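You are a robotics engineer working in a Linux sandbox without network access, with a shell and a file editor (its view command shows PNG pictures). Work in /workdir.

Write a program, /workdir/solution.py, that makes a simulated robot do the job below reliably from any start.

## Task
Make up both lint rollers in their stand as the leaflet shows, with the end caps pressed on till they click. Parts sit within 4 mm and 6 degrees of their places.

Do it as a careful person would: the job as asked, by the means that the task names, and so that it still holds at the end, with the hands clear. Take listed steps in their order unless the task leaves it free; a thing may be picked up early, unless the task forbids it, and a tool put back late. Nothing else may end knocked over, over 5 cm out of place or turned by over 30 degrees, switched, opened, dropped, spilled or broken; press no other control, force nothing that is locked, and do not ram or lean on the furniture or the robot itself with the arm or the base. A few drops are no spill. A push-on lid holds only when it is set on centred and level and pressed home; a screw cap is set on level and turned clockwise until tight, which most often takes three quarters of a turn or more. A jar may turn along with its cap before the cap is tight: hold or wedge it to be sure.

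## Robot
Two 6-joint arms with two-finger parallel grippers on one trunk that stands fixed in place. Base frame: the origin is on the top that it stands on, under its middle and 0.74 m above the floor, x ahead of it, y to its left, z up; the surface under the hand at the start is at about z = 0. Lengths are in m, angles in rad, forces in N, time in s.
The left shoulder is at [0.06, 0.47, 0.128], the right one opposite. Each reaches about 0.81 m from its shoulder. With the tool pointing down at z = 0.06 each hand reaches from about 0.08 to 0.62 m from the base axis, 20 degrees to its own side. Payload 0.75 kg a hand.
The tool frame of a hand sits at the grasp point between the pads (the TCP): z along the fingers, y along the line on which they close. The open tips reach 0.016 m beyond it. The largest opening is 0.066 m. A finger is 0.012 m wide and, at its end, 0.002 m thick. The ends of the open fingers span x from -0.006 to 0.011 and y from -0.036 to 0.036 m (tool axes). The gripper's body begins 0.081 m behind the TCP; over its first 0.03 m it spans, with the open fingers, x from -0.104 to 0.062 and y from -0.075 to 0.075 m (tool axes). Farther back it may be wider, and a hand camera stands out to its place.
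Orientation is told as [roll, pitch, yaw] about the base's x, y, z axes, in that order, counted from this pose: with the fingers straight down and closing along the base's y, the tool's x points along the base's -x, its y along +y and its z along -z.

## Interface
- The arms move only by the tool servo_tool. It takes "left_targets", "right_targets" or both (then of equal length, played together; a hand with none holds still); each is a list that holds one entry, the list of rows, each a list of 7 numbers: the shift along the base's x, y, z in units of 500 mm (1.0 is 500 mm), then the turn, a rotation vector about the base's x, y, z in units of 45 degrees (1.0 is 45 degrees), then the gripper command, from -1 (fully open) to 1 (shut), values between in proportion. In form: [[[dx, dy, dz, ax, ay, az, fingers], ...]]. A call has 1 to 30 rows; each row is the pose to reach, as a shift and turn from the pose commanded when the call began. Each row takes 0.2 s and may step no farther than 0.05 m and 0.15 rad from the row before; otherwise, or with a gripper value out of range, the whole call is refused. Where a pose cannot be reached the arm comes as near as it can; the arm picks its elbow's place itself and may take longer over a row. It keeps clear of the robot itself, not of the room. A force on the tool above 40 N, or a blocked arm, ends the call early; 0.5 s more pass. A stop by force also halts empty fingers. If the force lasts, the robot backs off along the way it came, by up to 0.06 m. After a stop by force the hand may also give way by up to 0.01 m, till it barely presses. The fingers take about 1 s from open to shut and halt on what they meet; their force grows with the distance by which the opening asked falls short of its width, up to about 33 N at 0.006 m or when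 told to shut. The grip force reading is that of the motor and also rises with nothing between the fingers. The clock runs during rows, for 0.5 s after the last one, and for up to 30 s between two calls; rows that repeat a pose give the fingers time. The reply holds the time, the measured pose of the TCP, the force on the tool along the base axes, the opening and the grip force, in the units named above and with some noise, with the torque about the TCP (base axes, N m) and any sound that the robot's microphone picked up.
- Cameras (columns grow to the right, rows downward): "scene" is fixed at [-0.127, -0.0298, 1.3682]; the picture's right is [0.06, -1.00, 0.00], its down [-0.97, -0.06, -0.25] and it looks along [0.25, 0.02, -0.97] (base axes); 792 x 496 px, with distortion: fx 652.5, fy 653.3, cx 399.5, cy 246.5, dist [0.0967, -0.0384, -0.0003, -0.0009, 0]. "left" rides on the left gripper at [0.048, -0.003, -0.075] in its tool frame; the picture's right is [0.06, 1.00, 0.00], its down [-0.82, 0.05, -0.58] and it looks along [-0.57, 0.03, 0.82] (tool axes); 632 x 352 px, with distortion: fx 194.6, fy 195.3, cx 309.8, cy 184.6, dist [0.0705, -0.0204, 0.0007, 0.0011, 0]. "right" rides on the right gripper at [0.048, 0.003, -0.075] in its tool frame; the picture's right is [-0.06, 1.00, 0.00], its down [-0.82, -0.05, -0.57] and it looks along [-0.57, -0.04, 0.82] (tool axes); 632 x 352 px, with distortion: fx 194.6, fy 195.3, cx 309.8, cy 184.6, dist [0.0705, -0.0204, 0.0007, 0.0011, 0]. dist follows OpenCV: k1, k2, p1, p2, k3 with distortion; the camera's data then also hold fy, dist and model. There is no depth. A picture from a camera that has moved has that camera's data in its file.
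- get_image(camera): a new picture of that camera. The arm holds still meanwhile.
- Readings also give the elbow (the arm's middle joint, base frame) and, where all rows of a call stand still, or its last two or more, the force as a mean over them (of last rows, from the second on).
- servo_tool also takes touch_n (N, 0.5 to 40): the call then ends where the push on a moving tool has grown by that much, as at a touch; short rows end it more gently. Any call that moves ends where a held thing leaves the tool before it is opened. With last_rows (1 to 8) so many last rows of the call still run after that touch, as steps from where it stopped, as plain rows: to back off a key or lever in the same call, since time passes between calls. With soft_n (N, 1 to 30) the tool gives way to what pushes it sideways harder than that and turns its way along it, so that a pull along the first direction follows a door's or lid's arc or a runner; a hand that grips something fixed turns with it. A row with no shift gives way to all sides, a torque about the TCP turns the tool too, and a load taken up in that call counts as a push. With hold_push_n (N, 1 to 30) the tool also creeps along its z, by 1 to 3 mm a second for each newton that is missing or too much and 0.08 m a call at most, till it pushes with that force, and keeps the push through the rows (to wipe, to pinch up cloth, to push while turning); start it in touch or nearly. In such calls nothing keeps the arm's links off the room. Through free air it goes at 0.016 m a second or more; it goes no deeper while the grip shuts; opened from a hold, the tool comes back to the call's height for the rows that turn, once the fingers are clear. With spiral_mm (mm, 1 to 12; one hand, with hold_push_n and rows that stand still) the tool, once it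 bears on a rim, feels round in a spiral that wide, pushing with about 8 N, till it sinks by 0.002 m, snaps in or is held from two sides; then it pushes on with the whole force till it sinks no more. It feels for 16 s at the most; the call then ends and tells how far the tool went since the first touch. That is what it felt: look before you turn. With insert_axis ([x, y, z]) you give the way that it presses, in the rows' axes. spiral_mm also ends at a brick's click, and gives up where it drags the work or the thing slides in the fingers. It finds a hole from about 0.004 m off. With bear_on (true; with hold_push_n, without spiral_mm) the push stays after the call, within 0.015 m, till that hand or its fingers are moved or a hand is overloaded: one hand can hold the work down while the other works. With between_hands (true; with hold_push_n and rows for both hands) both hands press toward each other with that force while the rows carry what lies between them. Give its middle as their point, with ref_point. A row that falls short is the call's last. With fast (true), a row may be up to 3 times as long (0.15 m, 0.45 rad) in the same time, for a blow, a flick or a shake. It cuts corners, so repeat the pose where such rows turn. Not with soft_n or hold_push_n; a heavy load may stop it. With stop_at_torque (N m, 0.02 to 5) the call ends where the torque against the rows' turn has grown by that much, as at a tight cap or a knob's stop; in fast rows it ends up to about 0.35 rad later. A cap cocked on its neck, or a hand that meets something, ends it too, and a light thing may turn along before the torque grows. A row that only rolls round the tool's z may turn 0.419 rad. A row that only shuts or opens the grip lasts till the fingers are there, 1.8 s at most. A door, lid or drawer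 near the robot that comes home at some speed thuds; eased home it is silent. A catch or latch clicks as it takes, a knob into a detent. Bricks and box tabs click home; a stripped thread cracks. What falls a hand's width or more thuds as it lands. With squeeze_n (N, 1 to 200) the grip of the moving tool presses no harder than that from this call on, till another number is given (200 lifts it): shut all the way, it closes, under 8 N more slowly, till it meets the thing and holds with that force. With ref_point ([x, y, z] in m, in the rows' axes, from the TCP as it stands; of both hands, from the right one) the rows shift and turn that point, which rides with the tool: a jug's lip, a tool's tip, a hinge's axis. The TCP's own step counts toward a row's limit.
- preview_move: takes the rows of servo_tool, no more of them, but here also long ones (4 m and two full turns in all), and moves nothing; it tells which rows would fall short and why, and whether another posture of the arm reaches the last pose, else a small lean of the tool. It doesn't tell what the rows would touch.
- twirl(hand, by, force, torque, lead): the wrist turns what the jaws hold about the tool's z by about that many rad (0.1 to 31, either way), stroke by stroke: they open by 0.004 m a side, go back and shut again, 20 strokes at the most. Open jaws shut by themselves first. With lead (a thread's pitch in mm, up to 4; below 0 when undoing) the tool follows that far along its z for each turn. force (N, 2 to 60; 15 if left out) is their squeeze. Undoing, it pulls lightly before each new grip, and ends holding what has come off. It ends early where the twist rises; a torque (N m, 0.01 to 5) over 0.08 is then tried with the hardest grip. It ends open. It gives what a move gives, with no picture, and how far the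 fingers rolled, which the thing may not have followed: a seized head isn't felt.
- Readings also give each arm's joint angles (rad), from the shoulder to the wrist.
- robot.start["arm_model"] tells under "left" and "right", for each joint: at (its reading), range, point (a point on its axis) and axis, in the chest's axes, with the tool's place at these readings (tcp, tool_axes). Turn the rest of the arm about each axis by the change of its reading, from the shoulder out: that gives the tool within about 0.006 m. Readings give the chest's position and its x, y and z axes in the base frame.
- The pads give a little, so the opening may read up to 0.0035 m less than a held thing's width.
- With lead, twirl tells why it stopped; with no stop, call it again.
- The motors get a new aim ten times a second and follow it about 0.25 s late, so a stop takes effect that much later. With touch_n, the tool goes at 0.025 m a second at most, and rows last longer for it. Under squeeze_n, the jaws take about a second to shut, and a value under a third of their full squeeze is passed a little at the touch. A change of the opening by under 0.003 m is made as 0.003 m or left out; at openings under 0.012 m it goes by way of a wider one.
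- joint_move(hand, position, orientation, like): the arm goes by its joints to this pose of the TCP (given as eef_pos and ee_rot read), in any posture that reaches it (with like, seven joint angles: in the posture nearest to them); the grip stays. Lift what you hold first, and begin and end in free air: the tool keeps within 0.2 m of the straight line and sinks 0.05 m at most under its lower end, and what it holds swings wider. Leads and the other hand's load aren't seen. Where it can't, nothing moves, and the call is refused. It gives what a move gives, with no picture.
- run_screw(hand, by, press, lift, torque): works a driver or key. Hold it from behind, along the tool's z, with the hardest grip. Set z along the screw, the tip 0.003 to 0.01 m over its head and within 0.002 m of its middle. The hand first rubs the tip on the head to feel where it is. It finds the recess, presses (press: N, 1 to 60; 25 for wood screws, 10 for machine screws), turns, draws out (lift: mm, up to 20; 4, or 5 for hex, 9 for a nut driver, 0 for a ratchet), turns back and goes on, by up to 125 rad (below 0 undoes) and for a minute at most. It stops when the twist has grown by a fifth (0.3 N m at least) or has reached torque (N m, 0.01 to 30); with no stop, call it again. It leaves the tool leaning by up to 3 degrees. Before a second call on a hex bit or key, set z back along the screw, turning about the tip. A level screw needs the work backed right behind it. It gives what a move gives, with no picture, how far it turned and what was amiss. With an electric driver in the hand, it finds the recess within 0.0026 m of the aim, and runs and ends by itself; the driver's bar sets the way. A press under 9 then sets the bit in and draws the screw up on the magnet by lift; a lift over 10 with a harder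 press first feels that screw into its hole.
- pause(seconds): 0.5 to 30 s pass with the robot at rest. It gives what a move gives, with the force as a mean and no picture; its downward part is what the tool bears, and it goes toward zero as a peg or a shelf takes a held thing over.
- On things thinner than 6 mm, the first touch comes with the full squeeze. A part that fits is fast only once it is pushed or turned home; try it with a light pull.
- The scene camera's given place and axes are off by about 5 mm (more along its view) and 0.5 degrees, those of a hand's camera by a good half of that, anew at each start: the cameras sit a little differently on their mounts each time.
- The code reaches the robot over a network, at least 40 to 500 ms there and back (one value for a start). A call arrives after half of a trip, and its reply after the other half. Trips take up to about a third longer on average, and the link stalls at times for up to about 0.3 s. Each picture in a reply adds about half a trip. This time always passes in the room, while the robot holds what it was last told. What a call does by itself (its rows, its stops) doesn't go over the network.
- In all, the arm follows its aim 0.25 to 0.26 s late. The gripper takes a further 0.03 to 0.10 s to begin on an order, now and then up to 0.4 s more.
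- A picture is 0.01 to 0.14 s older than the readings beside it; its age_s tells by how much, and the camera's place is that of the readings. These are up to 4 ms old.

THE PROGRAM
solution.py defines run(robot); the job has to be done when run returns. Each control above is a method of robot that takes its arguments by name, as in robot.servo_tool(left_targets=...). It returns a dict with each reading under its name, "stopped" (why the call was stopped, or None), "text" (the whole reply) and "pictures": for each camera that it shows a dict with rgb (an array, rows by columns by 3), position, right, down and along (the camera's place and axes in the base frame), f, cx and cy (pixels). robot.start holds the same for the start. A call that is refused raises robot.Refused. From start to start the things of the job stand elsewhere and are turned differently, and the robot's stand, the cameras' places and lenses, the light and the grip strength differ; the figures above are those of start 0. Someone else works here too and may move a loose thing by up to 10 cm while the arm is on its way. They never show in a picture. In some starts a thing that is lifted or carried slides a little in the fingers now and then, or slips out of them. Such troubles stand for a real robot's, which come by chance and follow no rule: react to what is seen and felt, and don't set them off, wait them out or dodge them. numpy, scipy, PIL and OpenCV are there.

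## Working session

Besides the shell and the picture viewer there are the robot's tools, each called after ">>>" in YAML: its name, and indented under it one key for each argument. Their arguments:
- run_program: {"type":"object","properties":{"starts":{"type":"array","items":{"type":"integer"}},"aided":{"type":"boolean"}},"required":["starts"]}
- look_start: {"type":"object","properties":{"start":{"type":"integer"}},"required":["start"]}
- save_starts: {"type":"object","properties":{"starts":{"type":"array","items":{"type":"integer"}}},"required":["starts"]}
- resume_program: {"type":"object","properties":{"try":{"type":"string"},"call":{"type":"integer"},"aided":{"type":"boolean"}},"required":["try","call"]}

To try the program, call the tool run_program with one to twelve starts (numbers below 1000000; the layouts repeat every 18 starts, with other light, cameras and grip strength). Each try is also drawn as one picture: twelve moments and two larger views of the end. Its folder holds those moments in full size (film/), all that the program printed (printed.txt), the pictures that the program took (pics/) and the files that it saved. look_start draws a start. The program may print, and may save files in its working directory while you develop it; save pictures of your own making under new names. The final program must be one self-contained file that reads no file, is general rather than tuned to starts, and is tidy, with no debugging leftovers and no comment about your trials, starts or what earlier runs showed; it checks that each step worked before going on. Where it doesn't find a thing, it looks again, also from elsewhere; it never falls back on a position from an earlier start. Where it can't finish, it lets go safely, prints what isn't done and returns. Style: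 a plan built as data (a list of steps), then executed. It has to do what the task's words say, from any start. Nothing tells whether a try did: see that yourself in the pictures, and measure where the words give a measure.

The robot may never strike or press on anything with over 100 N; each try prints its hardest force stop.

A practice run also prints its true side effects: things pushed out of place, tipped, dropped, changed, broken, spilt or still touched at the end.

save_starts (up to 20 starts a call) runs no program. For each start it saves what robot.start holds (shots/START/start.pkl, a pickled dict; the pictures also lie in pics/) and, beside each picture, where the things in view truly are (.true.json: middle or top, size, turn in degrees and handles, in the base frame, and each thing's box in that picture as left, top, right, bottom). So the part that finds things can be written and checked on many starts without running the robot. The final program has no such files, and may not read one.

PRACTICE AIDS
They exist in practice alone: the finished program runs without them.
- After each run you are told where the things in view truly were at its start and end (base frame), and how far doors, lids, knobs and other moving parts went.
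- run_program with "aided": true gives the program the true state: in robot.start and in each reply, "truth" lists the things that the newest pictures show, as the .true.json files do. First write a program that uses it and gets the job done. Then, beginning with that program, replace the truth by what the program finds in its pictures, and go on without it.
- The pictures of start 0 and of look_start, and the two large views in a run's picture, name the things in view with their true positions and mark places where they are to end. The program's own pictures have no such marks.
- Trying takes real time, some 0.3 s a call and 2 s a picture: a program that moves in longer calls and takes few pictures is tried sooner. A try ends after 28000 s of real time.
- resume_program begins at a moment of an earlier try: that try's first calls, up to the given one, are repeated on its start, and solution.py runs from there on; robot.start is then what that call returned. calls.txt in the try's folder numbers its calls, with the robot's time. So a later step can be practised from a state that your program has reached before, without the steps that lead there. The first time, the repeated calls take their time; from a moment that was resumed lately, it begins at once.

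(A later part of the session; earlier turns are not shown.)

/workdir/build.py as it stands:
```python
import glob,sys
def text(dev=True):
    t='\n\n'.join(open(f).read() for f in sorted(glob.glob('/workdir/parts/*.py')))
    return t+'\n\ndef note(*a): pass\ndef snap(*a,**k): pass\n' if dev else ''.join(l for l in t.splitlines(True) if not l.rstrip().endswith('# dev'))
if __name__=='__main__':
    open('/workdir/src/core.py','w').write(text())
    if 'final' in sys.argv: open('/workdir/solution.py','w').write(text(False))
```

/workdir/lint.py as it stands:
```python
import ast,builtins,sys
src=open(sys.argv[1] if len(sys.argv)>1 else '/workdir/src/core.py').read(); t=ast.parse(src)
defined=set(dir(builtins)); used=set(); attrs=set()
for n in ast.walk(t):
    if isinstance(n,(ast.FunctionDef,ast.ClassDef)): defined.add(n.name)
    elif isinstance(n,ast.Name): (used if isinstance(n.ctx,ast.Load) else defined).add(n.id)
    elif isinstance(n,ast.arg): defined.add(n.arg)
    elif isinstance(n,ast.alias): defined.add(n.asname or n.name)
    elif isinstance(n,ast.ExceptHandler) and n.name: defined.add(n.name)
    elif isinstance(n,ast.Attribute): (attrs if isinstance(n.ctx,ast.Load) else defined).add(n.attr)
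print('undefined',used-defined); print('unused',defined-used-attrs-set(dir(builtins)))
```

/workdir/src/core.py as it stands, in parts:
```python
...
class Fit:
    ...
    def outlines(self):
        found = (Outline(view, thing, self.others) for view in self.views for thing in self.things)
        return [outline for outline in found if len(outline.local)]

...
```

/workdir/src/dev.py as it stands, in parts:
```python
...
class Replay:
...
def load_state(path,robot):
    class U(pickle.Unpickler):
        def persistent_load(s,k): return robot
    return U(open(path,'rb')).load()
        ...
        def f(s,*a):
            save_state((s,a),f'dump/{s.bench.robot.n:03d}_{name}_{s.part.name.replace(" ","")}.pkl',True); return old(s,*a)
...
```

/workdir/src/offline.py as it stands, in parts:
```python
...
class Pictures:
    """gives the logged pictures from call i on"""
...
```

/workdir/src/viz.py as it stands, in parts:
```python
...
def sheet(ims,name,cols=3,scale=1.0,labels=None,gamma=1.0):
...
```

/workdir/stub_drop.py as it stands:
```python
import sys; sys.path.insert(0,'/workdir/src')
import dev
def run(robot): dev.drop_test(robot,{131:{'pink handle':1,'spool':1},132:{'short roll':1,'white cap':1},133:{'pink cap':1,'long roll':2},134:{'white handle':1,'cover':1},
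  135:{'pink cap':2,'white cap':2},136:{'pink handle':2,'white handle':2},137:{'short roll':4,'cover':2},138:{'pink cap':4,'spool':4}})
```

```bash
cd /workdir && cat parts/50_arm.py parts/60_planning.py
```

```text
# ---------------------------------------------------------------------------------------------
# One arm: where it truly is, and how to bring its soft joints to a pose
# ---------------------------------------------------------------------------------------------

SAG = np.array([0.0, 3.7, 1.9, 13.0, 10.0, 0.0]) / 1000             # rad per N m of its own weight
FRICTION = np.array([3.2, 16.5, 7.0, 4.2, 5.5, 2.5]) / 1000         # rad that a moving joint trails its command
STIFFNESS = np.array([120.0, 150.0, 300.0, 120.0, 75.0, 75.0])      # N m per rad

# What lies between the readings and the truth: joint offsets, joint flex, the base's pose, the camera's mount.
OFFSETS, FLEX, BASE, MOUNT = (slice(k, k + 6) for k in (0, 6, 12, 18))
ERROR_SPREAD = np.array([0.025] * 6 + [0.0, 0.005, 0.005, 0.02, 0.02, 0.02]
                        + [0.012, 0.012, 0.003, 0.007, 0.007, 0.007] + [0.003] * 3 + [0.007] * 3)
UNEXPLAINED = np.diag([0.8 * MM] * 3 + [0.15 * DEG] * 3) ** 2


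def nudged(T, move):
    return pose(rot(move[..., 3:]) @ T[:3, :3], T[:3, 3] + move[..., :3])


class Arm:
    def __init__(self, robot, side):
        self.robot, self.side, self.sounds, self.setbacks = robot, side, [], 0
        self.shoulder = pose(p=SHOULDER * [1, SIDES[side], 1])
        self.signs = np.array([-SIDES[side], 1, 1, -SIDES[side], 1, -SIDES[side]])
        self.error, self.doubt = np.zeros(24), np.diag(ERROR_SPREAD ** 2)
        self.lead = np.array([-FRICTION, FRICTION])
        self.hand, self.grip, self.held, self.held_width = Frame(pose()), WIDEST, None, 0
        self.take(robot.start)
        self.aim = None
        tool, camera = self.told_tool(self.reading), camera_pose(robot.start["pictures"][side])
        self.told_mount = pose((inv(tool) @ camera)[:3, :3], HAND_CAMERA * [1, SIDES[side], 1])
        self.told_offset = difference(camera, tool @ self.told_mount)[:3]

    # Where the arm is

    @property
    def base(self):
        return nudged(self.shoulder, self.error[BASE])

    @property
    def mount(self):
        return nudged(self.told_mount, self.error[MOUNT])

    @property
    def joints(self):
        return self.reading + self.deflection(self.reading, self.error)

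    @staticmethod
    def deflection(reading, error):
        return error[..., OFFSETS] + error[..., FLEX] * load(reading)

    def reading_for(self, joints):
        return joints - self.deflection(joints - self.deflection(joints, self.error), self.error)

    def told_tool(self, reading):
        return links(self.shoulder, reading)[-1]

    def tool(self, joints):
        return links(self.base, joints)[-1]

    def balls(self):
        return body_balls(links(self.base, self.joints), self.opening)

    def reach(self, tools):
        """The joint angles for tool poses near the present one."""
        joints = joints_for(self.base, tools, np.sign(self.joints[4]), margin=0.0)
        if np.isnan(joints).any():
            raise Trouble(f"the {self.side} hand cannot reach on from here")
        return joints

    def take(self, reply):
        """Takes in the readings of a reply."""
        self.opening = reply[f"{self.side}_opening"]
        self.reading = np.delete(reply[f"{self.side}_joint angles"], 2) * self.signs
        R = Rotation.from_euler("xyz", reply[f"{self.side}_ee_rot"]).as_matrix() @ FINGERS_DOWN
        self.read_as(pose(R, reply[f"{self.side}_eef_pos"]))
        self.sounds += [line for line in reply["text"].splitlines() if line.startswith("heard")]
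        if reply["stopped"]:
            self.aim = None
            raise Trouble(f"the {self.side} arm stopped: {reply['stopped']}")
        if self.held and self.opening < 0.6 * self.held_width:
            raise Trouble(f"the {self.release().name} slipped from the fingers")

    def hold(self, part):
        self.held, self.held_width = part, self.opening
        part.attach(self.hand)

    def release(self):
        part, self.held = self.held, None
        part.attach(None)
        return part

    def read_as(self, tool):
        """Brings the joint readings in line with the finer reading of the tool's pose."""
        frames, weight = links(self.shoulder, self.reading), np.array([4, 4, 4, 1, 1, 1])
        slopes = leverage(frames, tool[:3, 3]) * weight
        miss = difference(tool, frames[-1]) * weight
        self.reading = self.reading + np.linalg.solve(slopes @ slopes.T + 0.005 * np.eye(6), slopes @ miss)
        self.hand.T = self.tool(self.joints)

    def camera_model(self, reading):
        """Where the camera should be by what is known of the errors, and how that depends on them."""
        errors = self.error + 1e-6 * np.eye(25, 24, -1)
        tools = links(nudged(self.shoulder, errors[:, BASE]), reading + self.deflection(reading, errors))[-1]
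        cameras = tools @ nudged(self.told_mount, errors[:, MOUNT])
        return cameras[0], difference(cameras[1:], cameras[0]).T / 1e-6

    def find_fingers(self, picture):
        """Learns from the fingers' edges how the camera sits on the hand."""
        view = View(picture)
        view.T = self.told_mount
        fingers = Thing("fingers", pose(), shape=Fingers(self.opening))
        loose = Loose(view, 2.5 * MM, 0.3 * DEG)
        fit = Fit([view], [fingers], [loose]).best_of(2)
        if support([view], fingers)[0] > 0.5:
            self.error[MOUNT] = loose.basis @ fit.x
            self.doubt[MOUNT, MOUNT] = loose.basis @ fit.covariance @ loose.basis

    def view_of(self, picture):
        """A picture of the hand's camera, placed by the readings and with the fingers masked."""
        self.read_as(shifted(camera_pose(picture), -self.told_offset) @ inv(self.told_mount))
        view, fingers = View(picture), Fingers(self.opening)
        view.T, view.reading = self.hand.T @ self.mount, self.reading
        mask = np.zeros(view.free.shape, np.uint8)
        for side in (1, -1):
            corners = view.project(apply(self.hand.T, fingers.place(fingers.corners, side)))
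            cv2.fillConvexPoly(mask, cv2.convexHull(corners.astype(np.int32)), 1)
        view.free = cv2.dilate(mask, np.ones((9, 9))) == 0
        return view

    def learn_from(self, views, landmarks, others):
        """Places fresh views by the landmarks in them, and learns the arm's errors from that (a Kalman update)."""
        expected, slopes = zip(*(self.camera_model(view.reading) for view in views))
        slopes = np.vstack(slopes)
        for view, T in zip(views, expected):
            view.T = T
        coupling = np.linalg.cholesky(slopes @ self.doubt @ slopes.T + np.kron(np.eye(len(views)), UNEXPLAINED))
        fit = Fit(views, landmarks, [Loose(view, 1, 1) for view in views], others, coupling).best_of(len(views))
        shares, counts = np.transpose([support(views, each, others) for each in landmarks])
        if counts[shares > 0.45].sum() < max(15, 0.4 * counts.sum()):
            fit.set(0 * fit.x)
            return False
        gain = self.doubt @ slopes.T @ inv(coupling).T
        self.error = self.error + gain @ fit.x
        self.doubt = self.doubt - gain @ (np.eye(len(fit.x)) - fit.covariance) @ gain.T
        for view in views:
            view.placed = True
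            if view.reading is self.reading:
                self.hand.T = view.T @ inv(self.mount)
        return True

    # Moving

    def aim_for(self, reading, way):
        """The command that ends at a reading, each joint coming from below (1), above (-1) or resting (0)."""
        return reading - SAG * load(reading) + (self.lead[0] * (1 - way) + self.lead[1] * (1 + way)) / 2

    def send(self, aim):
        tool = self.told_tool(aim)
        angles = Rotation.from_matrix(tool[:3, :3] @ FINGERS_DOWN).as_euler("xyz")
        try:
            reply = self.robot.joint_move(hand=self.side, position=tool[:3, 3].tolist(), orientation=angles.tolist(),
                                          like=np.insert(aim * self.signs, 2, 0).tolist())
        except self.robot.Refused as refusal:
            raise Refusal(f"a move of the {self.side} arm was refused: {refusal}")
        self.aim = aim
        self.take(reply)

    def move(self, joints):
        """One move by the joints through free air; what it falls short by tells how much they trail."""
        goal = self.reading_for(joints)
        way = np.sign(goal - self.reading) * (np.abs(goal - self.reading) * SWEEP > 0.35 * MM)
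        self.send(self.aim_for(goal, way))
        short = np.clip(goal - self.reading, -0.006, 0.006) * np.array([0.6, 0.6, 0.5, 0.3, 0.3, 0.2])
        usual = np.array([-FRICTION, FRICTION])
        self.lead = np.clip(self.lead + short * [way < 0, way > 0], usual - 0.012, usual + 0.012)

    def follow(self, path):
        """Passes through joint angles, in stages short enough to keep to the straight way between them."""
        for joints in path:
            for stage in np.linspace(self.joints, joints, int(np.abs(joints - self.joints).max() / 0.6) + 2)[1:-1]:
                with suppress(Refusal):
                    self.move(stage)
            self.move(joints)

    def wait(self):
        self.take(self.robot.pause(seconds=2))

    def relax(self):
        """Takes the strain off the joints, so that they do not creep on."""
        self.send(self.aim_for(self.reading, 0))

    def goal_for(self, tools):
        """Joint angles that move the hand, as last seen or read, to these poses."""
        return self.reach(tools @ inv(self.hand.T) @ self.tool(self.joints))

    def settle(self, tool, tolerance, point=np.zeros(3)):
        """Moves till a point of the tool lies within tolerance of where the pose puts it; height counts half."""
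        def miss():
            return length((apply(self.hand.T, point) - apply(self.tool(goal), point)) * [1, 1, 0.5])

        goal = self.goal_for(tool)
        for tries_left in range(5, -1, -1):
            self.move(goal)
            if miss() < tolerance or not tries_left:
                self.relax()
                if miss() < 1.3 * tolerance:
                    break

    def play(self, aims, **options):
        """Sends joint commands as servo rows."""
        if self.aim is None:
            self.relax()
        for done in range(0, len(aims), 30):
            batch = np.array(aims[done:done + 30])
            moves = difference(self.told_tool(batch), self.told_tool(self.aim)) / np.repeat([0.5, 45 * DEG], 3)
            rows = np.column_stack([moves, np.full(len(batch), 1 - 2 * self.grip / WIDEST)])
            reply = self.robot.servo_tool(**{f"{self.side}_targets": [rows.tolist()]}, **options)
            self.aim = batch[-1]
            self.take(reply)

    def glide(self, tool, step):
        """A straight move at one step a row, for the way to and from the work."""
        if self.aim is None:
            self.relax()
        move = difference(tool, self.hand.T)
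        count = int(max(length(move[:3]) / step, length(move[3:]) / 0.06)) + 1
        readings = np.array([self.reading, *map(self.reading_for, self.goal_for(between(self.hand.T, tool, count)))])
        ways = np.clip(np.diff(readings, axis=0) * count / 0.001, -1, 1)
        aims = [self.aim_for(reading, way) for reading, way in zip(readings, [ways[0], *ways])]
        rest = self.aim_for(readings[-1], 0)
        self.play([*self.ramp(self.aim, aims[0]), *aims[1:], aims[-1], aims[-1], *self.ramp(aims[-1], rest)])

    @staticmethod
    def ramp(start, end):
        return np.linspace(start, end, int(np.abs(end - start).max() / 0.012) + 2)[1:]

    def push(self, force, point):
        """Bears on what the tool touches with a force that acts at a point, then eases off again."""
        torque = leverage(links(self.base, self.joints), point)[:, :3] @ force
        strained = self.aim_for(self.reading, np.tanh(torque / 0.5)) + torque / STIFFNESS
        rest = self.aim_for(self.reading, 0)
        self.play([*self.ramp(rest, strained), strained, strained, strained, *self.ramp(strained, rest)[::-2][::-1]])

    def set_grip(self, opening, squeeze=200):
        if opening != self.grip:
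            if self.aim is None:
                self.relax()
            self.grip = opening
            self.play([self.aim] * 2, squeeze_n=squeeze)
# ---------------------------------------------------------------------------------------------
# Planning: where to grip, where to watch from, and how to get there
# ---------------------------------------------------------------------------------------------

STANDOFF = 0.055    # how far back along the fingers a grip is approached from, and left
LIFT = 0.045
HOVER = 0.020
SLACK = 0.003       # how much of the planned room a grip may lose by coming out a little differently
SPINS = spun(2, np.arange(0, 360, 15) * DEG)


def parked(arm):
    return np.array([-0.3 * SIDES[arm.side], -0.3, 1.8, 0.0, 1.2, 0.0])


def as_obstacle(arm, joints):
    return Thing("arm", pose(), shape=Balls(*body_balls(links(arm.base, joints), arm.opening)))


def gap(balls, things):
    """How near each set of balls comes to any of the things."""
    centres, radii = balls
    return np.concatenate([np.minimum.reduce([(thing.distance(batch) - radii).min(-1) for thing in things])
                           for batch in np.array_split(centres, centres.size // 60000 + 1)])


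def backed(tools, by):
    return tools @ pose(p=-Z * by)


def route(arm, goal, obstacles, detour, margin=0.025):
    """Joint angles to pass through, so that the arm and what it holds keep clear of the obstacles."""
    def clearance(joints):
        frames = links(arm.base, joints)
        centres, radii = body_balls(frames, arm.opening)
        if arm.held:
            carried = arm.held.shape.balls()
            centres = np.hstack([centres, apply_each(frames[-1] @ arm.held.T, carried[:, :3])])
            radii = np.append(radii, carried[:, 3])
        upper, hand = len(UPPER_ARM_BALLS), len(UPPER_ARM_BALLS) + len(FOREARM_BALLS)
        own = length(centres[:, :upper, None] - centres[:, None, hand:]) - radii[:upper, None] - radii[hand:]
        return np.minimum(gap((centres, radii), obstacles), own.min((1, 2)))

    def roomy(joints):
        from_ends = cdist(joints * SWEEP, ends * SWEEP)
        return clearance(joints) >= np.minimum((at_ends - 2 * MM + 0.08 * from_ends).min(1), margin)

    def passable(a, b):
        return roomy(np.linspace(a, b, int(length((b - a) * SWEEP) / 0.008) + 2)).all()

    ends = np.array([arm.joints, goal])
    at_ends = np.minimum(clearance(ends), 0.6 * margin)
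    if not detour and passable(*ends):
        return [goal]
    share = np.clip(random.uniform(-0.4, 1.4, (500, 1)), 0, 1)
    vias = ends[0] + share * (goal - ends[0]) + random.normal(size=(500, 6)) * random.uniform(0.05, 0.6, (500, 1))
    vias = np.clip(vias, LOWEST + 0.15, HIGHEST - 0.15)
    vias = vias[(np.abs(vias[:, 4]) > 0.15) & (vias[:, 2] > 0.5)]
    nodes = np.vstack([ends, vias[roomy(vias)][:150]])
    costs, tried = cdist(nodes * SWEEP, nodes * SWEEP) ** 1.2 + 0.04, set()
    costs[0, 1] = costs[1, 0] = 0
    for _ in range(600):
        totals, towards = dijkstra(costs, indices=1, return_predecessors=True)
        if np.isinf(totals[0]):
            break
        path = [0]
        while path[-1] != 1:
            a, b = path[-1], towards[path[-1]]
            if (a, b) not in tried and not passable(nodes[a], nodes[b]):
                costs[a, b] = costs[b, a] = 0
                break
            tried.add((a, b))
            path.append(b)
        else:
            return nodes[path[1:]]
    if margin > 0.015:
        return route(arm, goal, obstacles, detour, margin / 2)
    raise Trouble(f"no clear way for the {arm.side} arm")


def rate(arm, ways, opening, obstacles, close_by=(), slack=0):
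    """Joint angles and costs for candidate ways of the tool (..., poses along the way, 4, 4), with either bend of
    the wrist as a new first axis. Obstacles are given room where there is any; things close by are just not touched.
    After setbacks the costs are shuffled a little, so that the same way is not chosen again and again."""
    joints = np.stack([joints_for(arm.base, ways, bend) for bend in (1, -1)])
    costs = np.full(joints.shape[:-2], np.inf)
    usable = np.ptp(joints, axis=-2).max(-1) < 1.1
    if usable.any():
        balls = body_balls(links(arm.base, joints[usable]), opening)
        room = gap(balls, obstacles).min(-1)
        fits = (room > 3 * MM - slack) & (gap(balls, close_by).min(-1) > MM - slack if close_by else True)
        elbow, wrist = joints[usable][..., 2], np.abs(joints[usable][..., 3:])
        cost = (8 * np.maximum(1 - room / 0.02, 0) ** 2 + 6 * np.maximum(1 - wrist[..., 1].min(-1) / 0.6, 0) ** 2
                + 0.15 * (wrist[..., ::2] ** 2).sum(-1).max(-1) + 12 * np.maximum(1.25 - elbow.min(-1), 0) ** 2)
        costs[usable] = np.where(fits, cost + random.uniform(0, arm.setbacks, cost.shape), np.inf)
    return joints, costs


# Where a part may be gripped, best first: height on it and depth beyond the TCP (mm) and, under a flange, the steepest
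# slope of the fingers that clears it (degrees). Then their best slope, and the squeeze (N).
Place = namedtuple("Place", "height depth steepest", defaults=[90])
Grips = namedtuple("Grips", "places slope squeeze")
GRIPS = {
    "pink handle": Grips([(57, 7, 25), (108, 3), (130, 3)], 25, 30),
    "white handle": Grips([(75, 4, 25), (66, 7, 35)], 25, 30),
    "short roll": Grips([(36, 3), (52, 3)], 40, 6),
    "long roll": Grips([(52, 3), (70, 3), (88, 3)], 40, 4.5),
    "spool": Grips([(52, 3), (70, 3), (90, 3)], 40, 25),
    "pink cap": Grips([(10, 11), (12, 10), (13, 8)], 55, 30),
    "white cap": Grips([(10, 11), (12, 10), (13, 8)], 55, 30),
    "cover": Grips([(60, 3), (85, 3), (115, 3)], 35, 8),
}
SLOPES = (5, 15, 25, 35, 45, 55, 70, 88)
REVERSIBLE = ("short roll", "long roll", "spool")

Transfer = namedtuple("Transfer", "cost arm reverse grip joints")


def grip_poses(name, any_grip):
    """Tool poses in the part's frame, and their costs. For fitting, the hand's camera has to be toward its foot."""
    grips, poses, costs = GRIPS[name], [], []
    for (rank, place), slope in product(enumerate(Place(*place) for place in grips.places), SLOPES):
        if slope <= place.steepest:
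            tool, height = backed(spun(1, (90 + slope) * DEG), place.depth * MM), place.height * MM
            tools = [shifted(tool, Z * height)]
            if any_grip:
                mirrored = height if name.endswith("handle") else PARTS[name].height - height
                tools += [shifted(spun(0, np.pi) @ tool, Z * mirrored)]
                tools += [tool @ spun(2, np.pi) for tool in tools]
            poses += tools
            costs += [0.6 * rank + ((slope - grips.slope) / 20) ** 2] * len(tools)
    return np.array(poses), np.array(costs)


def opening_for(part):
    return min(2 * part.shape.radius_at(GRIPS[part.name].places[0][0] * MM) + 0.022, WIDEST)


def reversal(part):
    return shifted(spun(0, np.pi), Z * part.shape.height)


def ways_down(tools, travel):
    """The ways that come down to these poses from over travel above them, and then draw back."""
    rises = np.linspace(travel + HOVER, 0, 4)
    return np.stack([*(shifted(tools, Z * rise) for rise in rises), backed(tools, STANDOFF)], -3)


def cheapest(joints, costs, lack):
    if np.isinf(costs.min()):
        raise Trouble(lack)
    return joints[np.unravel_index(costs.argmin(), costs.shape)]


def plan_transfer(arm, part, seat, travel, obstacles, ground, beneath, any_grip):
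    """The best way for an arm to take a part, such that it can bring it down by travel into the pose seat; or None."""
    grips, grip_costs = grip_poses(part.name, any_grip)
    grips, opening = SPINS @ grips[:, None], opening_for(part)
    give_joints, give_costs = rate(arm, ways_down(seat @ grips, travel), opening, obstacles, [*ground, *beneath])
    transfers = []
    for reverse in (False, True) if part.name in REVERSIBLE and part.axis[2] < 0.7 and not any_grip else (False,):
        tools = (part.world @ reversal(part) if reverse else part.world) @ grips
        ways = [*(backed(tools, by) for by in np.linspace(STANDOFF, 0, 4)), shifted(tools, Z * LIFT)]
        take_joints, take_costs = rate(arm, np.stack(ways, -3), opening, [*obstacles, *beneath], [*ground, part])
        change = take_joints[:, None, :, :, None, -1] - give_joints[None, :, :, None, :, 0]
        costs = (take_costs[:, None, :, :, None] + give_costs[None, :, :, None, :] + grip_costs[:, None, None]
                 + np.nan_to_num(length(change * SWEEP)))
        bend, _, kind, spin, _ = np.unravel_index(costs.argmin(), costs.shape)
        if np.isfinite(costs.min()):
            transfers.append(Transfer(costs.min(), arm, reverse, grips[kind, spin], take_joints[bend, kind, spin, 0]))
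    return min(transfers, key=first, default=None)


def plan_give(arm, seat, travel, obstacles, close_by):
    """Joint angles along the best way to bring what the arm holds down by travel into the pose seat."""
    ways = ways_down(seat @ SPINS @ inv(arm.held.T), travel)
    joints, costs = rate(arm, ways, opening_for(arm.held), obstacles, close_by, SLACK)
    costs += np.nan_to_num(length((joints[..., 0, :] - arm.joints) * SWEEP))
    return cheapest(joints, costs, f"there is no room to put the {arm.held.name} down as it is held")


def viewpoints(arm, point, distance, slope, sides, obstacles):
    """Joint angles from which the hand's camera sees a point between the open fingers, and their costs: it is to look
    from about the distance and the slope (degrees) given, and from one of the sides (level directions)."""
    distances, slopes, headings = np.array(list(product(
        distance * np.array([0.85, 1, 1.2, 1.5, 2]), slope + np.array([-15, 0, 15, 30]), range(0, 360, 15)))).T
    turns = spun(2, headings * DEG) @ spun(1, (125 + slopes) * DEG)
    cameras = turns @ arm.mount
    eyes = point - cameras[:, :3, 2] * distances[:, None]
    joints, costs = rate(arm, shifted(turns, eyes - cameras[:, :3, 3])[:, None], WIDEST, obstacles)
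    sight = point + unit(eyes - point)[:, None] * np.linspace(0.05, distances, 12).T[:, :, None]
    costs += 4 * np.abs(np.log(distances / distance)) + ((slopes - slope) / 20) ** 2
    costs += 6 * np.clip(1 - gap((sight, 0.0), obstacles) / 0.015, 0, 1)
    facing = (unit(flat(eyes - point)) @ unit(flat(sides)).T).max(1)
    return joints[..., 0, :], costs + 4 * (1 - facing * np.abs(facing))
```

```bash
cd /workdir && cp solution.py stub_drop.py && python3 build.py final && python3 lint.py solution.py; wc solution.py; awk 'length>120' solution.py | wc -l; grep -n -E "note\(|snap\(|# dev" solution.py; cat src/dev.py
```

```text
undefined set()
unused {'run', '_'}
 1974 11712 96397 solution.py
0
"""dev only: room from the truth"""
import core
from shapefit import *
def true_room(entries):
    th={t.name:t for t in map(true_thing,[e for e in entries if 'size' in e]) if t}
    c=flat(th['board'].T[:3,3]); fx=[]
    lf=[e for e in entries if 'leaflet' in e['name']]
    lf=flat(lf[0]['centre']) if lf else c+[.26,0,0]
    fx.append(Thing('leaflet',shifted(spun(1,29.3*DEG),lf-X*.095),shape=Box([0,-.215,0],[.1,.215,.308])))
    fx.append(Thing('tub',pose(p=c+[.075,-.52,0]),shape=Box([-.12,-.09,0],[.12,.09,.135])))
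    fx.append(Thing('wall',pose(p=c),shape=Box([-2,.625,-1],[2,2,2]))); fx.append(Thing('wall',pose(p=c),shape=Box([.39,-2,-1],[2,2,2])))
    fx.append(Thing('ceiling',pose(p=c),shape=Box([.05,-2,.62],[2,2,2])))
    ground=[Thing('table',pose(),shape=Box([-2,-2,-1],[2,2,0])),th['board']]
    for n in ('pink handle','white handle'):
        for z in (.016,th[n].shape.height-.022): fx.append(Thing('rest',pose(p=flat(th[n].at(z))),shape=Box([-.007,-.022,0],[.007,.022,.037])))
    return th,fx,ground
import os, traceback, time, viz
from harness import Rec
np.set_printoptions(precision=1,suppress=True,linewidth=250,sign=' ',legacy='1.25')
class Log(Rec):
    truth={}
    def put(s,name,kw,r):
        Rec.put(s,name,kw,r)
        for e in r.get('truth') or []: s.truth[e['name']]=e
        if name in('servo_tool','joint_move'):
            h=kw.get('hand') or ('left' if 'left_targets' in kw else 'right')
            extra=[l for l in r['text'].splitlines() if not l.startswith(('left','right','chest','clock'))]
            if name=='servo_tool' or extra or r['stopped']: core.note('   ',name[:5],h,r['clock'],'F',r[h+'_ft_force'],'open',r[h+'_opening'],r[h+'_finger_force'],r['stopped'] or '',extra or '')
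def instrument(robot):
    robot=Log(robot); out=open('out.txt','w'); os.makedirs('snaps',exist_ok=True)
    def note(*a): print(robot.n,*[round(float(x),4 if abs(x)<.1 else 2) if isinstance(x,(float,np.floating)) else x for x in a],file=out,flush=True)
    def snap(tag,views,things,others):
        ims=[viz.overlay(v,things,others,s=2,C=core) for v in views]
        im=np.hstack([i[::-1,::-1][:704,330:934] for i in ims if i.shape[0]==704] or ims[:1]).copy()
        cv2.putText(im,f'{robot.n} {tag}',(4,20),0,.7,(255,255,0),2); cv2.imwrite(f'snaps/{robot.n:03d}_{tag.replace(" ","_")}.jpg',im[...,::-1])
        for t in things:
            for e in robot.truth.values():
                k=true_thing(e) if 'size' in e else None
                if k and k.name==t.name: note('      vs truth',t.name,(t.middle-e['centre'])*1e3,'true tilt',e['tilt'],e['foot_top_z'])
    core.note,core.snap=note,snap
    return robot
def main(robot,aided=False):
    robot=instrument(robot); t=time.process_time()
    checkpoints()
    try: core.run(robot)
    except Trouble as e:
        print('TROUBLE',e); core.note('TROUBLE',e)
        for c in ('scene','left','right'): robot.get_image(camera=c)
    except Exception: print(traceback.format_exc()[-700:])
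    core.note('cpu',time.process_time()-t)
class Replay:
    class Refused(Exception): pass
    def __init__(s,run,upto=1e9):
        import harness
        s.L=[e for e in harness.load(run) if e[0]!='note']; s.start=s.L[0][2]; s.i=0; s.upto=upto
    def __getattr__(s,name):
        def call(**kw):
            s.i+=1
            if s.i>=min(len(s.L),s.upto): raise SystemExit
            n,k,r=s.L[s.i]
            if n!=name: print('diverged at',s.i,n,name); raise SystemExit
            return r
        return call
import pickle
def save_state(obj,path,small=False):
    class P(pickle.Pickler):
        def persistent_id(s,o): return 'robot' if isinstance(o,(Rec,Replay)) else 'view' if small and isinstance(o,View) else None
    with open(path,'wb') as f: P(f).dump(obj)
def load_state(path,robot):
    class U(pickle.Unpickler):
        def persistent_load(s,k): return robot
    return U(open(path,'rb')).load()
def checkpoints():
    old=core.Fitting.__init__
    def init(s,bench,step):
        save_state(bench,f'state_{bench.robot.n:03d}_{core.PLAN.index(step)}.pkl'); old(s,bench,step)
    core.Fitting.__init__=init
    os.makedirs('dump',exist_ok=True)
    def hook(old,name):
        def f(s,*a):
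            save_state((s,a),f'dump/{s.bench.robot.n:03d}_{name}_{s.part.name.replace(" ","")}.pkl',True); return old(s,*a)
        return f
    for name in ('measure','sight','tell_ends'): setattr(core.Fitting,name,hook(getattr(core.Fitting,name),name))
def resumed(robot,run,k):
    import glob
    robot=instrument(robot); b=load_state(sorted(glob.glob(f'/workdir/runs/{run}/state_*_{k}.pkl'))[0],robot)
    for n,p in b.found.items(): p.shape=SHAPES[n]
    checkpoints(); return b
def drop_test(robot,table):
    """practice only: lets go of a carried part behind the program's back, to rehearse the recovery"""
    todo=dict(table.get(int(os.getcwd().split('start')[-1]),{})); old=core.Arm.send
    def send(s,aim):
        old(s,aim); n=s.held.name if s.held else None
        if n in todo:
            todo[n]-=1
            if not todo[n]:
                del todo[n]; core.note('TESTDROP',n,s.held.middle*1e3); g=s.grip; s.grip=WIDEST; s.play([s.aim]*2); s.grip=g; s.play([s.aim]*2)
    core.Arm.send=send; main(robot)
```

```bash
cd /workdir && grep -E "found short|kept short|TROUBLE|TESTDROP" runs/021_start131/out.txt | cut -c1-220; ls runs/021_start131; cat runs/021_start131/printed.txt | head -30
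```

```text
37 found short roll [ 325.2 -283.7    8. ] [ 0.  0.  1.] [0.71, 0.71, 0.65, 0.65, 0.37]
41 kept short roll -0.15 27.5 38
41 TROUBLE the short roll has been moved
45 kept short roll -0.15 27.5 38
84 found short roll [ 325.3 -283.9    8. ] [ 0.  0.  1.] [0.72, 0.72, 0.69, 0.69, 0.68]
87 kept short roll -0.0902 29.44 38
96 TESTDROP pink handle [ 305.7 -167.3   97.6]
98 TROUBLE the pink handle slipped from the fingers
104 kept short roll 0.038 29.44 38
147 kept short roll 0.13 30.49 39
164 kept short roll 0.11 30.49 39
168 kept short roll 0.0495 30.49 39
172 kept short roll 0.0169 30.49 39
187 kept short roll -0.13 30.49 39
187 TROUBLE the short roll has been moved
191 kept short roll -0.12 30.49 39
239 found short roll [ 325.2 -283.7    8. ] [ 0.  0.  1.] [0.73, 0.73, 0.7, 0.7, 0.69]
245 kept short roll 0.23 19.72 25
403 TESTDROP spool [149.7 -61.2 256.6]
405 TROUBLE the spool slipped from the fingers
calls.txt
dump
film
film.png
log.pkl
out.txt
pics
printed.txt
snaps
solution.py
state_037_0.pkl
state_186_1.pkl
state_291_2.pkl
state_333_3.pkl
state_383_4.pkl
state_492_5.pkl
state_540_6.pkl
state_598_7.pkl
Fitting the pink handle: the short roll has been moved.
Fitting the pink handle: the pink handle slipped from the fingers.
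Fitting the short roll: the short roll has been moved.
Fitting the spool: the spool slipped from the fingers.
Both rollers are made up.
```

>>> run_program:
  starts: [200,201,202,203]

```text
start 200: the program ran to its end; ended at 565 s after 477 calls; force stops 0; side effects: none; picture: runs/022_start200/film.png
truly, at the start (base frame, m): pink roller handle middle [0.362, -0.231, 0.03], turned -90.0 degrees; short sticky roll middle [0.35, -0.351, 0.04], turned 178.0 degrees; white roller handle middle [0.367, 0.169, 0.037], turned -90.0 degrees; blue spool middle [0.235, 0.022, 0.059], turned 51.0 degrees; long sticky roll middle [0.446, 0.281, 0.058], turned 96.0 degrees; clear roller cover middle [0.426, -0.353, 0.073], turned 93.0 degrees; pink end cap middle [0.202, -0.079, 0.008], turned -134.0 degrees; white end cap middle [0.215, 0.204, 0.013], turned 176.0 degrees; roller stand middle [0.365, -0.032, 0.031], turned -90.0 degrees; red felt board middle [0.365, -0.032, 0.019], turned -90.0 degrees; lint roller leaflet middle [0.622, -0.037, 0.133], turned -90.0 degrees
truly, at the end (base frame, m): pink roller handle middle [0.366, -0.078, 0.094], turned -54.0 degrees; short sticky roll middle [0.365, -0.078, 0.128], turned -108.0 degrees; white roller handle middle [0.365, 0.009, 0.128], turned -162.0 degrees; long sticky roll middle [0.364, 0.009, 0.178], turned 4.0 degrees; clear roller cover middle [0.364, 0.01, 0.188], turned -163.0 degrees; pink end cap middle [0.366, -0.078, 0.17], turned 170.0 degrees; white end cap middle [0.365, 0.009, 0.239], turned -64.0 degrees; pink t-shirt middle [0.434, -0.556, 0.041], its own corners (two of the hem, then the upper outer ends) [[0.515, -0.56, 0.006], [0.429, -0.579, 0.006], [0.413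, -0.474, 0.015], [0.492, -0.615, 0.01]], the middle of its top edge [0.339, -0.503, 0.006], 16% lying open; small washing tub middle [0.44, -0.552, 0.045], turned 90.0 degrees; roller stand middle [0.365, -0.032, 0.031], turned -90.0 degrees; red felt board middle [0.365, -0.032, 0.019], turned -90.0 degrees; lint roller leaflet middle [0.622, -0.037, 0.133], turned -90.0 degrees
Fitting the pink cap: the pink cap is not where it was.
Both rollers are made up.

start 201: the program ran to its end; ended at 668 s after 454 calls; force stops 0; side effects: none; picture: runs/022_start201/film.png
truly, at the start (base frame, m): pink roller handle middle [0.362, -0.181, 0.03], turned -90.0 degrees; short sticky roll middle [0.325, -0.369, 0.032], turned 31.0 degrees; white roller handle middle [0.367, 0.219, 0.037], turned -90.0 degrees; blue spool middle [0.269, 0.336, 0.059], turned 16.0 degrees; long sticky roll middle [0.268, 0.12, 0.058], turned 26.0 degrees; clear roller cover middle [0.406, -0.272, 0.073], turned -56.0 degrees; pink end cap middle [0.526, -0.324, 0.008], turned -2.0 degrees; white end cap middle [0.497, 0.315, 0.016], turned -146.0 degrees; roller stand middle [0.365, 0.018, 0.031], turned -90.0 degrees; red felt board middle [0.365, 0.018, 0.019], turned -90.0 degrees; lint roller leaflet middle [0.631, 0.02, 0.133], turned -91.0 degrees; pink t-shirt middle [0.434, -0.506, 0.041], its own corners (two of the hem, then the upper outer ends) [[0.515, -0.51, 0.006], [0.429, -0.529, 0.006], [0.413, -0.424, 0.015], [0.492, -0.565, 0.01]], the middle of its top edge [0.339, -0.453, 0.006], 16% lying open; small washing tub middle [0.44, -0.502, 0.045], turned 90.0 degrees
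truly, at the end (base frame, m): pink roller handle middle [0.365, -0.027, 0.094], turned -40.0 degrees; short sticky roll middle [0.365, -0.027, 0.128], turned 136.0 degrees; white roller handle middle [0.366, 0.06, 0.128], turned 155.0 degrees; long sticky roll middle [0.366, 0.06, 0.178], turned -19.0 degrees; clear roller cover middle [0.365, 0.059, 0.188], turned 34.0 degrees; pink end cap middle [0.365, -0.027, 0.17], turned 116.0 degrees; white end cap middle [0.366, 0.06, 0.239], turned 138.0 degrees; pink t-shirt middle [0.434, -0.506, 0.041], its own corners (two of the hem, then the upper outer ends) [[0.515, -0.51, 0.006], [0.429, -0.529, 0.006], [0.413, -0.424, 0.015], [0.492, -0.565, 0.01]], the middle of its top edge [0.339, -0.453, 0.006], 16% lying open; small washing tub middle [0.44, -0.502, 0.045], turned 90.0 degrees; roller stand middle [0.365, 0.018, 0.031], turned -90.0 degrees; red felt board middle [0.365, 0.018, 0.019], turned -90.0 degrees
Both rollers are made up.

start 202: the program ran to its end; ended at 545 s after 422 calls; force stops 0; side effects: none; picture: runs/022_start202/film.png
truly, at the start (base frame, m): pink roller handle middle [0.363, -0.131, 0.03], turned -90.0 degrees; short sticky roll middle [0.28, 0.106, 0.04], turned -70.0 degrees; white roller handle middle [0.367, 0.269, 0.037], turned -90.0 degrees; blue spool middle [0.352, 0.393, 0.059], turned -144.0 degrees; long sticky roll middle [0.45, 0.373, 0.058], turned 137.0 degrees; clear roller cover middle [0.131, -0.176, 0.025], turned -86.0 degrees; pink end cap middle [0.427, -0.253, 0.016], turned -171.0 degrees; white end cap middle [0.201, 0.305, 0.008], turned -40.0 degrees; roller stand middle [0.365, 0.068, 0.031], turned -90.0 degrees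; red felt board middle [0.365, 0.068, 0.019], turned -90.0 degrees; lint roller leaflet middle [0.627, 0.111, 0.133], turned -91.0 degrees; pink t-shirt middle [0.434, -0.456, 0.041], its own corners (two of the hem, then the upper outer ends) [[0.515, -0.459, 0.006], [0.429, -0.479, 0.006], [0.414, -0.374, 0.015], [0.492, -0.515, 0.01]], the middle of its top edge [0.339, -0.402, 0.006], 16% lying open; small washing tub middle [0.44, -0.452, 0.045], turned 90.0 degrees
truly, at the end (base frame, m): pink roller handle middle [0.366, 0.023, 0.094], turned -84.0 degrees; short sticky roll middle [0.365, 0.022, 0.128], turned -71.0 degrees; white roller handle middle [0.365, 0.109, 0.128], turned -145.0 degrees; long sticky roll middle [0.366, 0.11, 0.178], turned 63.0 degrees; clear roller cover middle [0.365, 0.11, 0.188], turned 131.0 degrees; pink end cap middle [0.366, 0.023, 0.17], turned -95.0 degrees; white end cap middle [0.365, 0.109, 0.239], turned -115.0 degrees; pink t-shirt middle [0.434, -0.456, 0.041], its own corners (two of the hem, then the upper outer ends) [[0.515, -0.459, 0.006], [0.429, -0.479, 0.006], [0.414, -0.374, 0.015], [0.492, -0.515, 0.01]], the middle of its top edge [0.339, -0.402, 0.006], 16% lying open; small washing tub middle [0.44, -0.452, 0.045], turned 90.0 degrees; roller stand middle [0.365, 0.068, 0.031], turned -90.0 degrees; lint roller leaflet middle [0.627, 0.111, 0.133], turned -91.0 degrees; red felt board middle [0.365, 0.068, 0.019], turned -90.0 degrees
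Both rollers are made up.

start 203: the program ran to its end; ended at 567 s after 451 calls; force stops 0; side effects: none; picture: runs/022_start203/film.png
truly, at the start (base frame, m): pink roller handle middle [0.263, -0.231, 0.03], turned -90.0 degrees; short sticky roll middle [0.335, -0.304, 0.04], turned 138.0 degrees; white roller handle middle [0.267, 0.169, 0.037], turned -90.0 degrees; blue spool middle [0.137, -0.064, 0.059], turned -120.0 degrees; long sticky roll middle [0.494, 0.277, 0.019], turned 96.0 degrees; clear roller cover middle [0.293, -0.379, 0.073], turned -135.0 degrees; pink end cap middle [0.153, -0.126, 0.016], turned 139.0 degrees; white end cap middle [0.171, 0.302, 0.016], turned 88.0 degrees; roller stand middle [0.265, -0.032, 0.031], turned -90.0 degrees; red felt board middle [0.265, -0.032, 0.019], turned -90.0 degrees; lint roller leaflet middle [0.53, -0.093, 0.133], turned -90.0 degrees
truly, at the end (base frame, m): pink roller handle middle [0.266, -0.077, 0.094], turned -8.0 degrees; short sticky roll middle [0.266, -0.077, 0.128], turned -147.0 degrees; white roller handle middle [0.265, 0.011, 0.128], turned -158.0 degrees; long sticky roll middle [0.264, 0.01, 0.178], turned 136.0 degrees; clear roller cover middle [0.264, 0.01, 0.188], turned -31.0 degrees; pink end cap middle [0.266, -0.077, 0.17], turned 94.0 degrees; white end cap middle [0.265, 0.011, 0.239], turned -17.0 degrees; pink t-shirt middle [0.334, -0.556, 0.041], its own corners (two of the hem, then the upper outer ends) [[0.415, -0.56, 0.006], [0.329, -0.579, 0.006], [0.314, -0.474, 0.015], [0.392, -0.615, 0.01]], the middle of its top edge [0.239, -0.503, 0.006], 16% lying open; small washing tub middle [0.34, -0.552, 0.045], turned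 90.0 degrees; lint roller leaflet middle [0.53, -0.093, 0.133], turned -90.0 degrees; roller stand middle [0.265, -0.032, 0.031], turned -90.0 degrees; red felt board middle [0.265, -0.032, 0.019], turned -90.0 degrees
Fitting the long roll: the stand has been moved.
Both rollers are made up.
```

View /workdir/runs/022_start203/film.png

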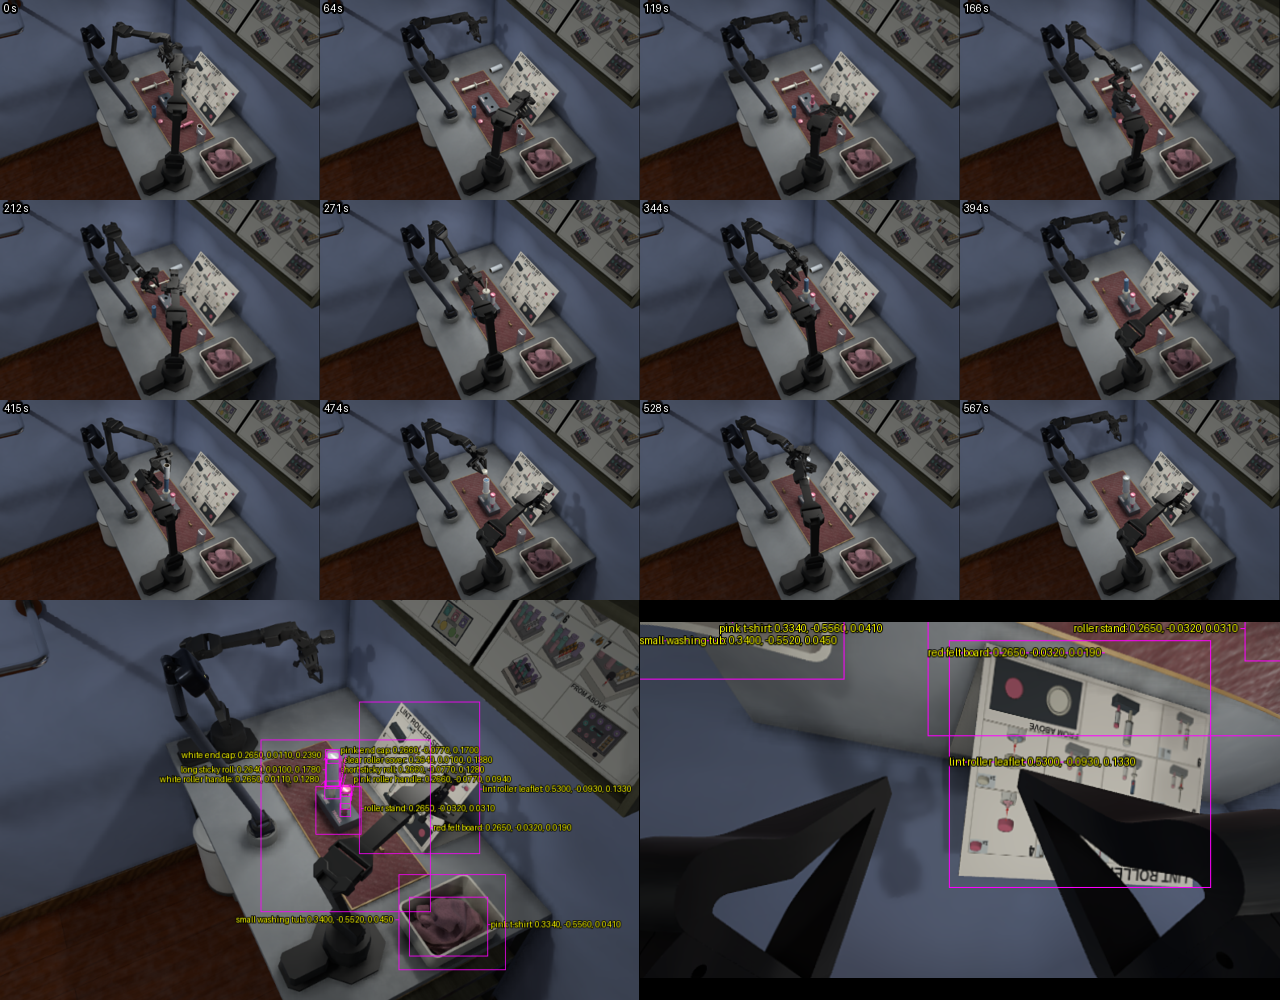

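```bash
cd /workdir && cat t62.py; cat src/offline.py; ls runs/021_start131/pics | grep scene | head -12; ls runs/022_start203
```

```text
import sys,time,re; sys.path.insert(0,'/workdir/src')
from offline import *; import viz
vanished.show=9; ims=[]
for case in sys.argv[1:]:
    st,n0,name=case.split('/'); run=glob.glob(f'runs/01[89]_start{st}')[0]
    f=glob.glob(run+'/state_*_0.pkl')[0]; n=int(f[-9:-6]); R=Pictures(run[5:],n-1); B=dev.load_state(f,R); s=B.overview()
    o=Outline(s,B.found[name],B.things)
    for tag,F,a,R in dumped(run[5:]+f'/{n0}*'):
        v=F.bench.overview(); core.note=lambda *a: print(tag,R.i,*a)
        vanished(o,v,F.bench.things)
        seen = v.shows(o.points, [t for t in F.bench.things if t.name != name])
        c=o.pixels.mean(0).astype(int); h=int(max(40,np.ptp(o.pixels,axis=0).max()*.8))
        for w in (s,v):
            M=np.float32([[150/h,0,150-c[0]*150/h],[0,150/h,150-c[1]*150/h]]); im=cv2.warpAffine(w.rgb,M,(300,300)).astype(np.uint8)
            for p,k in zip(o.pixels,seen): cv2.circle(im,tuple(((p-c)*150/h+150).astype(int).tolist()),1,(0,255,0) if k else (0,0,255),-1)
            ims.append(im)
viz.sheet(ims,'a',6)
"""dev only: feeds the logged pictures of a run to a fresh Bench, whatever moves the present code would make"""
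import dev, core, harness, pickle
from core import *
from shapefit import true_thing
class Feed:
    def __init__(s,run,upto=60):
        s.L=[]
        with open(f'/workdir/runs/{run}/log.pkl','rb') as f:
            while len(s.L)<upto:
                try: e=pickle.load(f)
                except EOFError: break
                for p in e[2]['pictures'].values(): p['rgb']=cv2.imdecode(p['rgb'],1)
                s.L.append(e)
        s.start=s.L[0][2]; s.truth={}
        for n,k,r in s.L:
            for e in r.get('truth') or []: s.truth.setdefault(e['name'],e)
    def pictures(s,bench):
        for n,k,r in s.L[1:]:
            if n=='get_image': yield k['camera'],r['pictures'][k['camera']]
            elif n=='joint_move': bench.arms[k['hand']=='right'].take(r)
            elif n=='servo_tool': return
NAMES={'pink roller handle':'pink handle','white roller handle':'white handle','short sticky roll':'short roll','long sticky roll':'long roll','blue spool':'spool','clear roller cover':'cover','pink end cap':'pink cap','white end cap':'white cap','roller stand':'stand','red felt board':'board','lint roller leaflet':'leaflet','small washing tub':'tub'}
def placed(run):
    import os
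    f=f'/tmp/placed_{run}.pkl'
    if not os.path.exists(f):
        B,V,T=placed_(run); B.robot=None
        for a in B.arms: a.robot=None
        pickle.dump((B,V,T),open(f,'wb'))
    return pickle.load(open(f,'rb'))
def placed_(run):
    F=Feed(run); B=Bench(F); P=F.start['pictures']
    V={'scene':[B.overview(P['scene'])],**{a.side:[B.glance(a,P[a.side])] for a in B.arms}}
    for cam,p in F.pictures(B): V[cam].append(B.overview(p) if cam=='scene' else B.glance(B.arms[cam=='right'],p))
    V['scene']=V['scene'][1:2]
    for a in B.arms: V[a.side]=V[a.side][:5 if run.startswith('014') else 6]
    B.place(V['scene'][0],[V['left'],V['right']])
    return B,sum(V.values(),[]),{NAMES[n]:e for n,e in F.truth.items() if n in NAMES}
def error(B,thing,T):
    e=T[thing.name]; c=apply(thing.world,thing.shape.corners).mean(0)
    if thing.name=='leaflet': c=thing.at(0)+[.095,0,.133]
    return (c-flat(B.board.at(0))-e['centre']+flat(T['board']['centre']))*1e3
def true_things(B,T):
    off=B.board.T@inv(true_thing(T['board']).T)
    if off[0,0]<0: off=B.board.T@spun(2,np.pi)@inv(true_thing(T['board']).T)
    th=[t for t in (true_thing(e) for e in T.values()) if t]
    th+=[Thing('tub',pose(p=flat(T['tub']['centre']))),Thing('leaflet',shifted(spun(2,(T['leaflet']['yaw']+90)*DEG)@spun(1,29.3*DEG),flat(T['leaflet']['centre'])-X*.095))]
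    for t in th: t.T=off@t.T
    return {t.name:t for t in th}
import glob
class Pictures:
    """gives the logged pictures from call i on"""
    class Refused(Exception): pass
    cache={}
    def __init__(s,run,i):
        if run not in s.cache:
            s.cache.clear(); L=s.cache[run]=[]
            with open(f'/workdir/runs/{run}/log.pkl','rb') as f:
                while True:
                    try: L.append(pickle.load(f))
                    except EOFError: break
        s.L,s.i,s.truth=s.cache[run],i,{}
    def get_image(s,camera):
        s.i+=1
        while s.L[s.i][0]!='get_image' or s.L[s.i][1]['camera']!=camera: s.i+=1
        r=s.L[s.i][2]; p=r['pictures'][camera]
        for e in r.get('truth') or []: s.truth[NAMES.get(e['name'])]=e
        return {'pictures':{camera:{**p,'rgb':cv2.imdecode(p['rgb'],1)}}}
def dumped(pattern):
    for f in sorted(glob.glob('/tmp/dump/'+pattern)+glob.glob('/workdir/runs/'+pattern.replace('/','/dump/'))):
        run,n=f.replace('/dump/','/').split('/')[-2:]; R=Pictures(run,int(n[:3])); F,a=dev.load_state(f,R)
        for t in F.bench.found.values(): t.shape=SHAPES[t.name]
        yield run+'/'+n[:-4],F,a,R
Bench.outlines={}; Bench.false_alarms=set(); Arm.setbacks=0
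000_scene.json
000_scene.png
044_scene.json
044_scene.png
045_scene.json
045_scene.png
048_scene.json
048_scene.png
050_scene.json
050_scene.png
098_scene.json
098_scene.png
calls.txt
film
film.png
pics
printed.txt
solution.py
```

```bash
cd /workdir && cat > t70.py <<'E'
import sys,time,re; sys.path.insert(0,'/workdir/src')
from offline import *; import viz
run='021_start131'; f=glob.glob('runs/'+run+'/state_*_0.pkl')[0]; n=int(f[-9:-6]); R=Pictures(run,n-1); B=dev.load_state(f,R)
o=B.outlines['short roll']; c=o.pixels.mean(0).astype(int); h=60; ims=[]
idx=[i for i,e in enumerate(R.L) if i==0 or e[0]=='get_image' and e[1]['camera']=='scene'][:12]
for i in idx:
    rgb=cv2.imdecode(R.L[i][2]['pictures']['scene']['rgb'],1)
    M=np.float32([[150/h,0,150-c[0]*150/h],[0,150/h,150-c[1]*150/h]]); im=cv2.warpAffine(rgb,M,(300,300)).astype(np.uint8)
    for p in o.pixels: cv2.circle(im,tuple(((p-c)*150/h+150).astype(int).tolist()),1,(0,255,0),-1)
    cv2.putText(im,str(i),(4,20),0,.7,(255,255,0),2); ims.append(im)
viz.sheet(ims,'a',6)
E
export OMP_NUM_THREADS=1 OPENBLAS_NUM_THREADS=1; python3 t70.py; grep -n "def sheet" -A8 src/viz.py
```

```text
2:def sheet(ims,name,cols=3,scale=1.0,labels=None,gamma=1.0):
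3-    ims=[cv2.resize(np.ascontiguousarray(i),None,fx=scale,fy=scale,interpolation=cv2.INTER_AREA if scale<1 else cv2.INTER_CUBIC) for i in ims]
4-    h=max(i.shape[0] for i in ims); w=max(i.shape[1] for i in ims); rows=-(-len(ims)//cols)
5-    W=np.zeros((h*rows,w*cols,3),np.uint8)
6-    for k,i in enumerate(ims):
7-        if i.ndim==2: i=np.dstack([i]*3)
8-        i=(255*(i/255)**gamma).astype(np.uint8)
9-        cv2.putText(i,str(labels[k] if labels else k),(3,14),0,0.5,(255,255,0),1)
10-        W[k//cols*h:k//cols*h+i.shape[0],k%cols*w:k%cols*w+i.shape[1]]=i
```

```bash
cd /workdir && sed -n 10,13p src/viz.py; ls -t pics | head -3
```

```text
        W[k//cols*h:k//cols*h+i.shape[0],k%cols*w:k%cols*w+i.shape[1]]=i
    cv2.imwrite(f'/workdir/pics/{name}.png',W[...,::-1])
def overlay(view,things,others=(),s=2,crop=None,C=None):
    if C is None: import core as C
a.png
b.png
leaf.png
```

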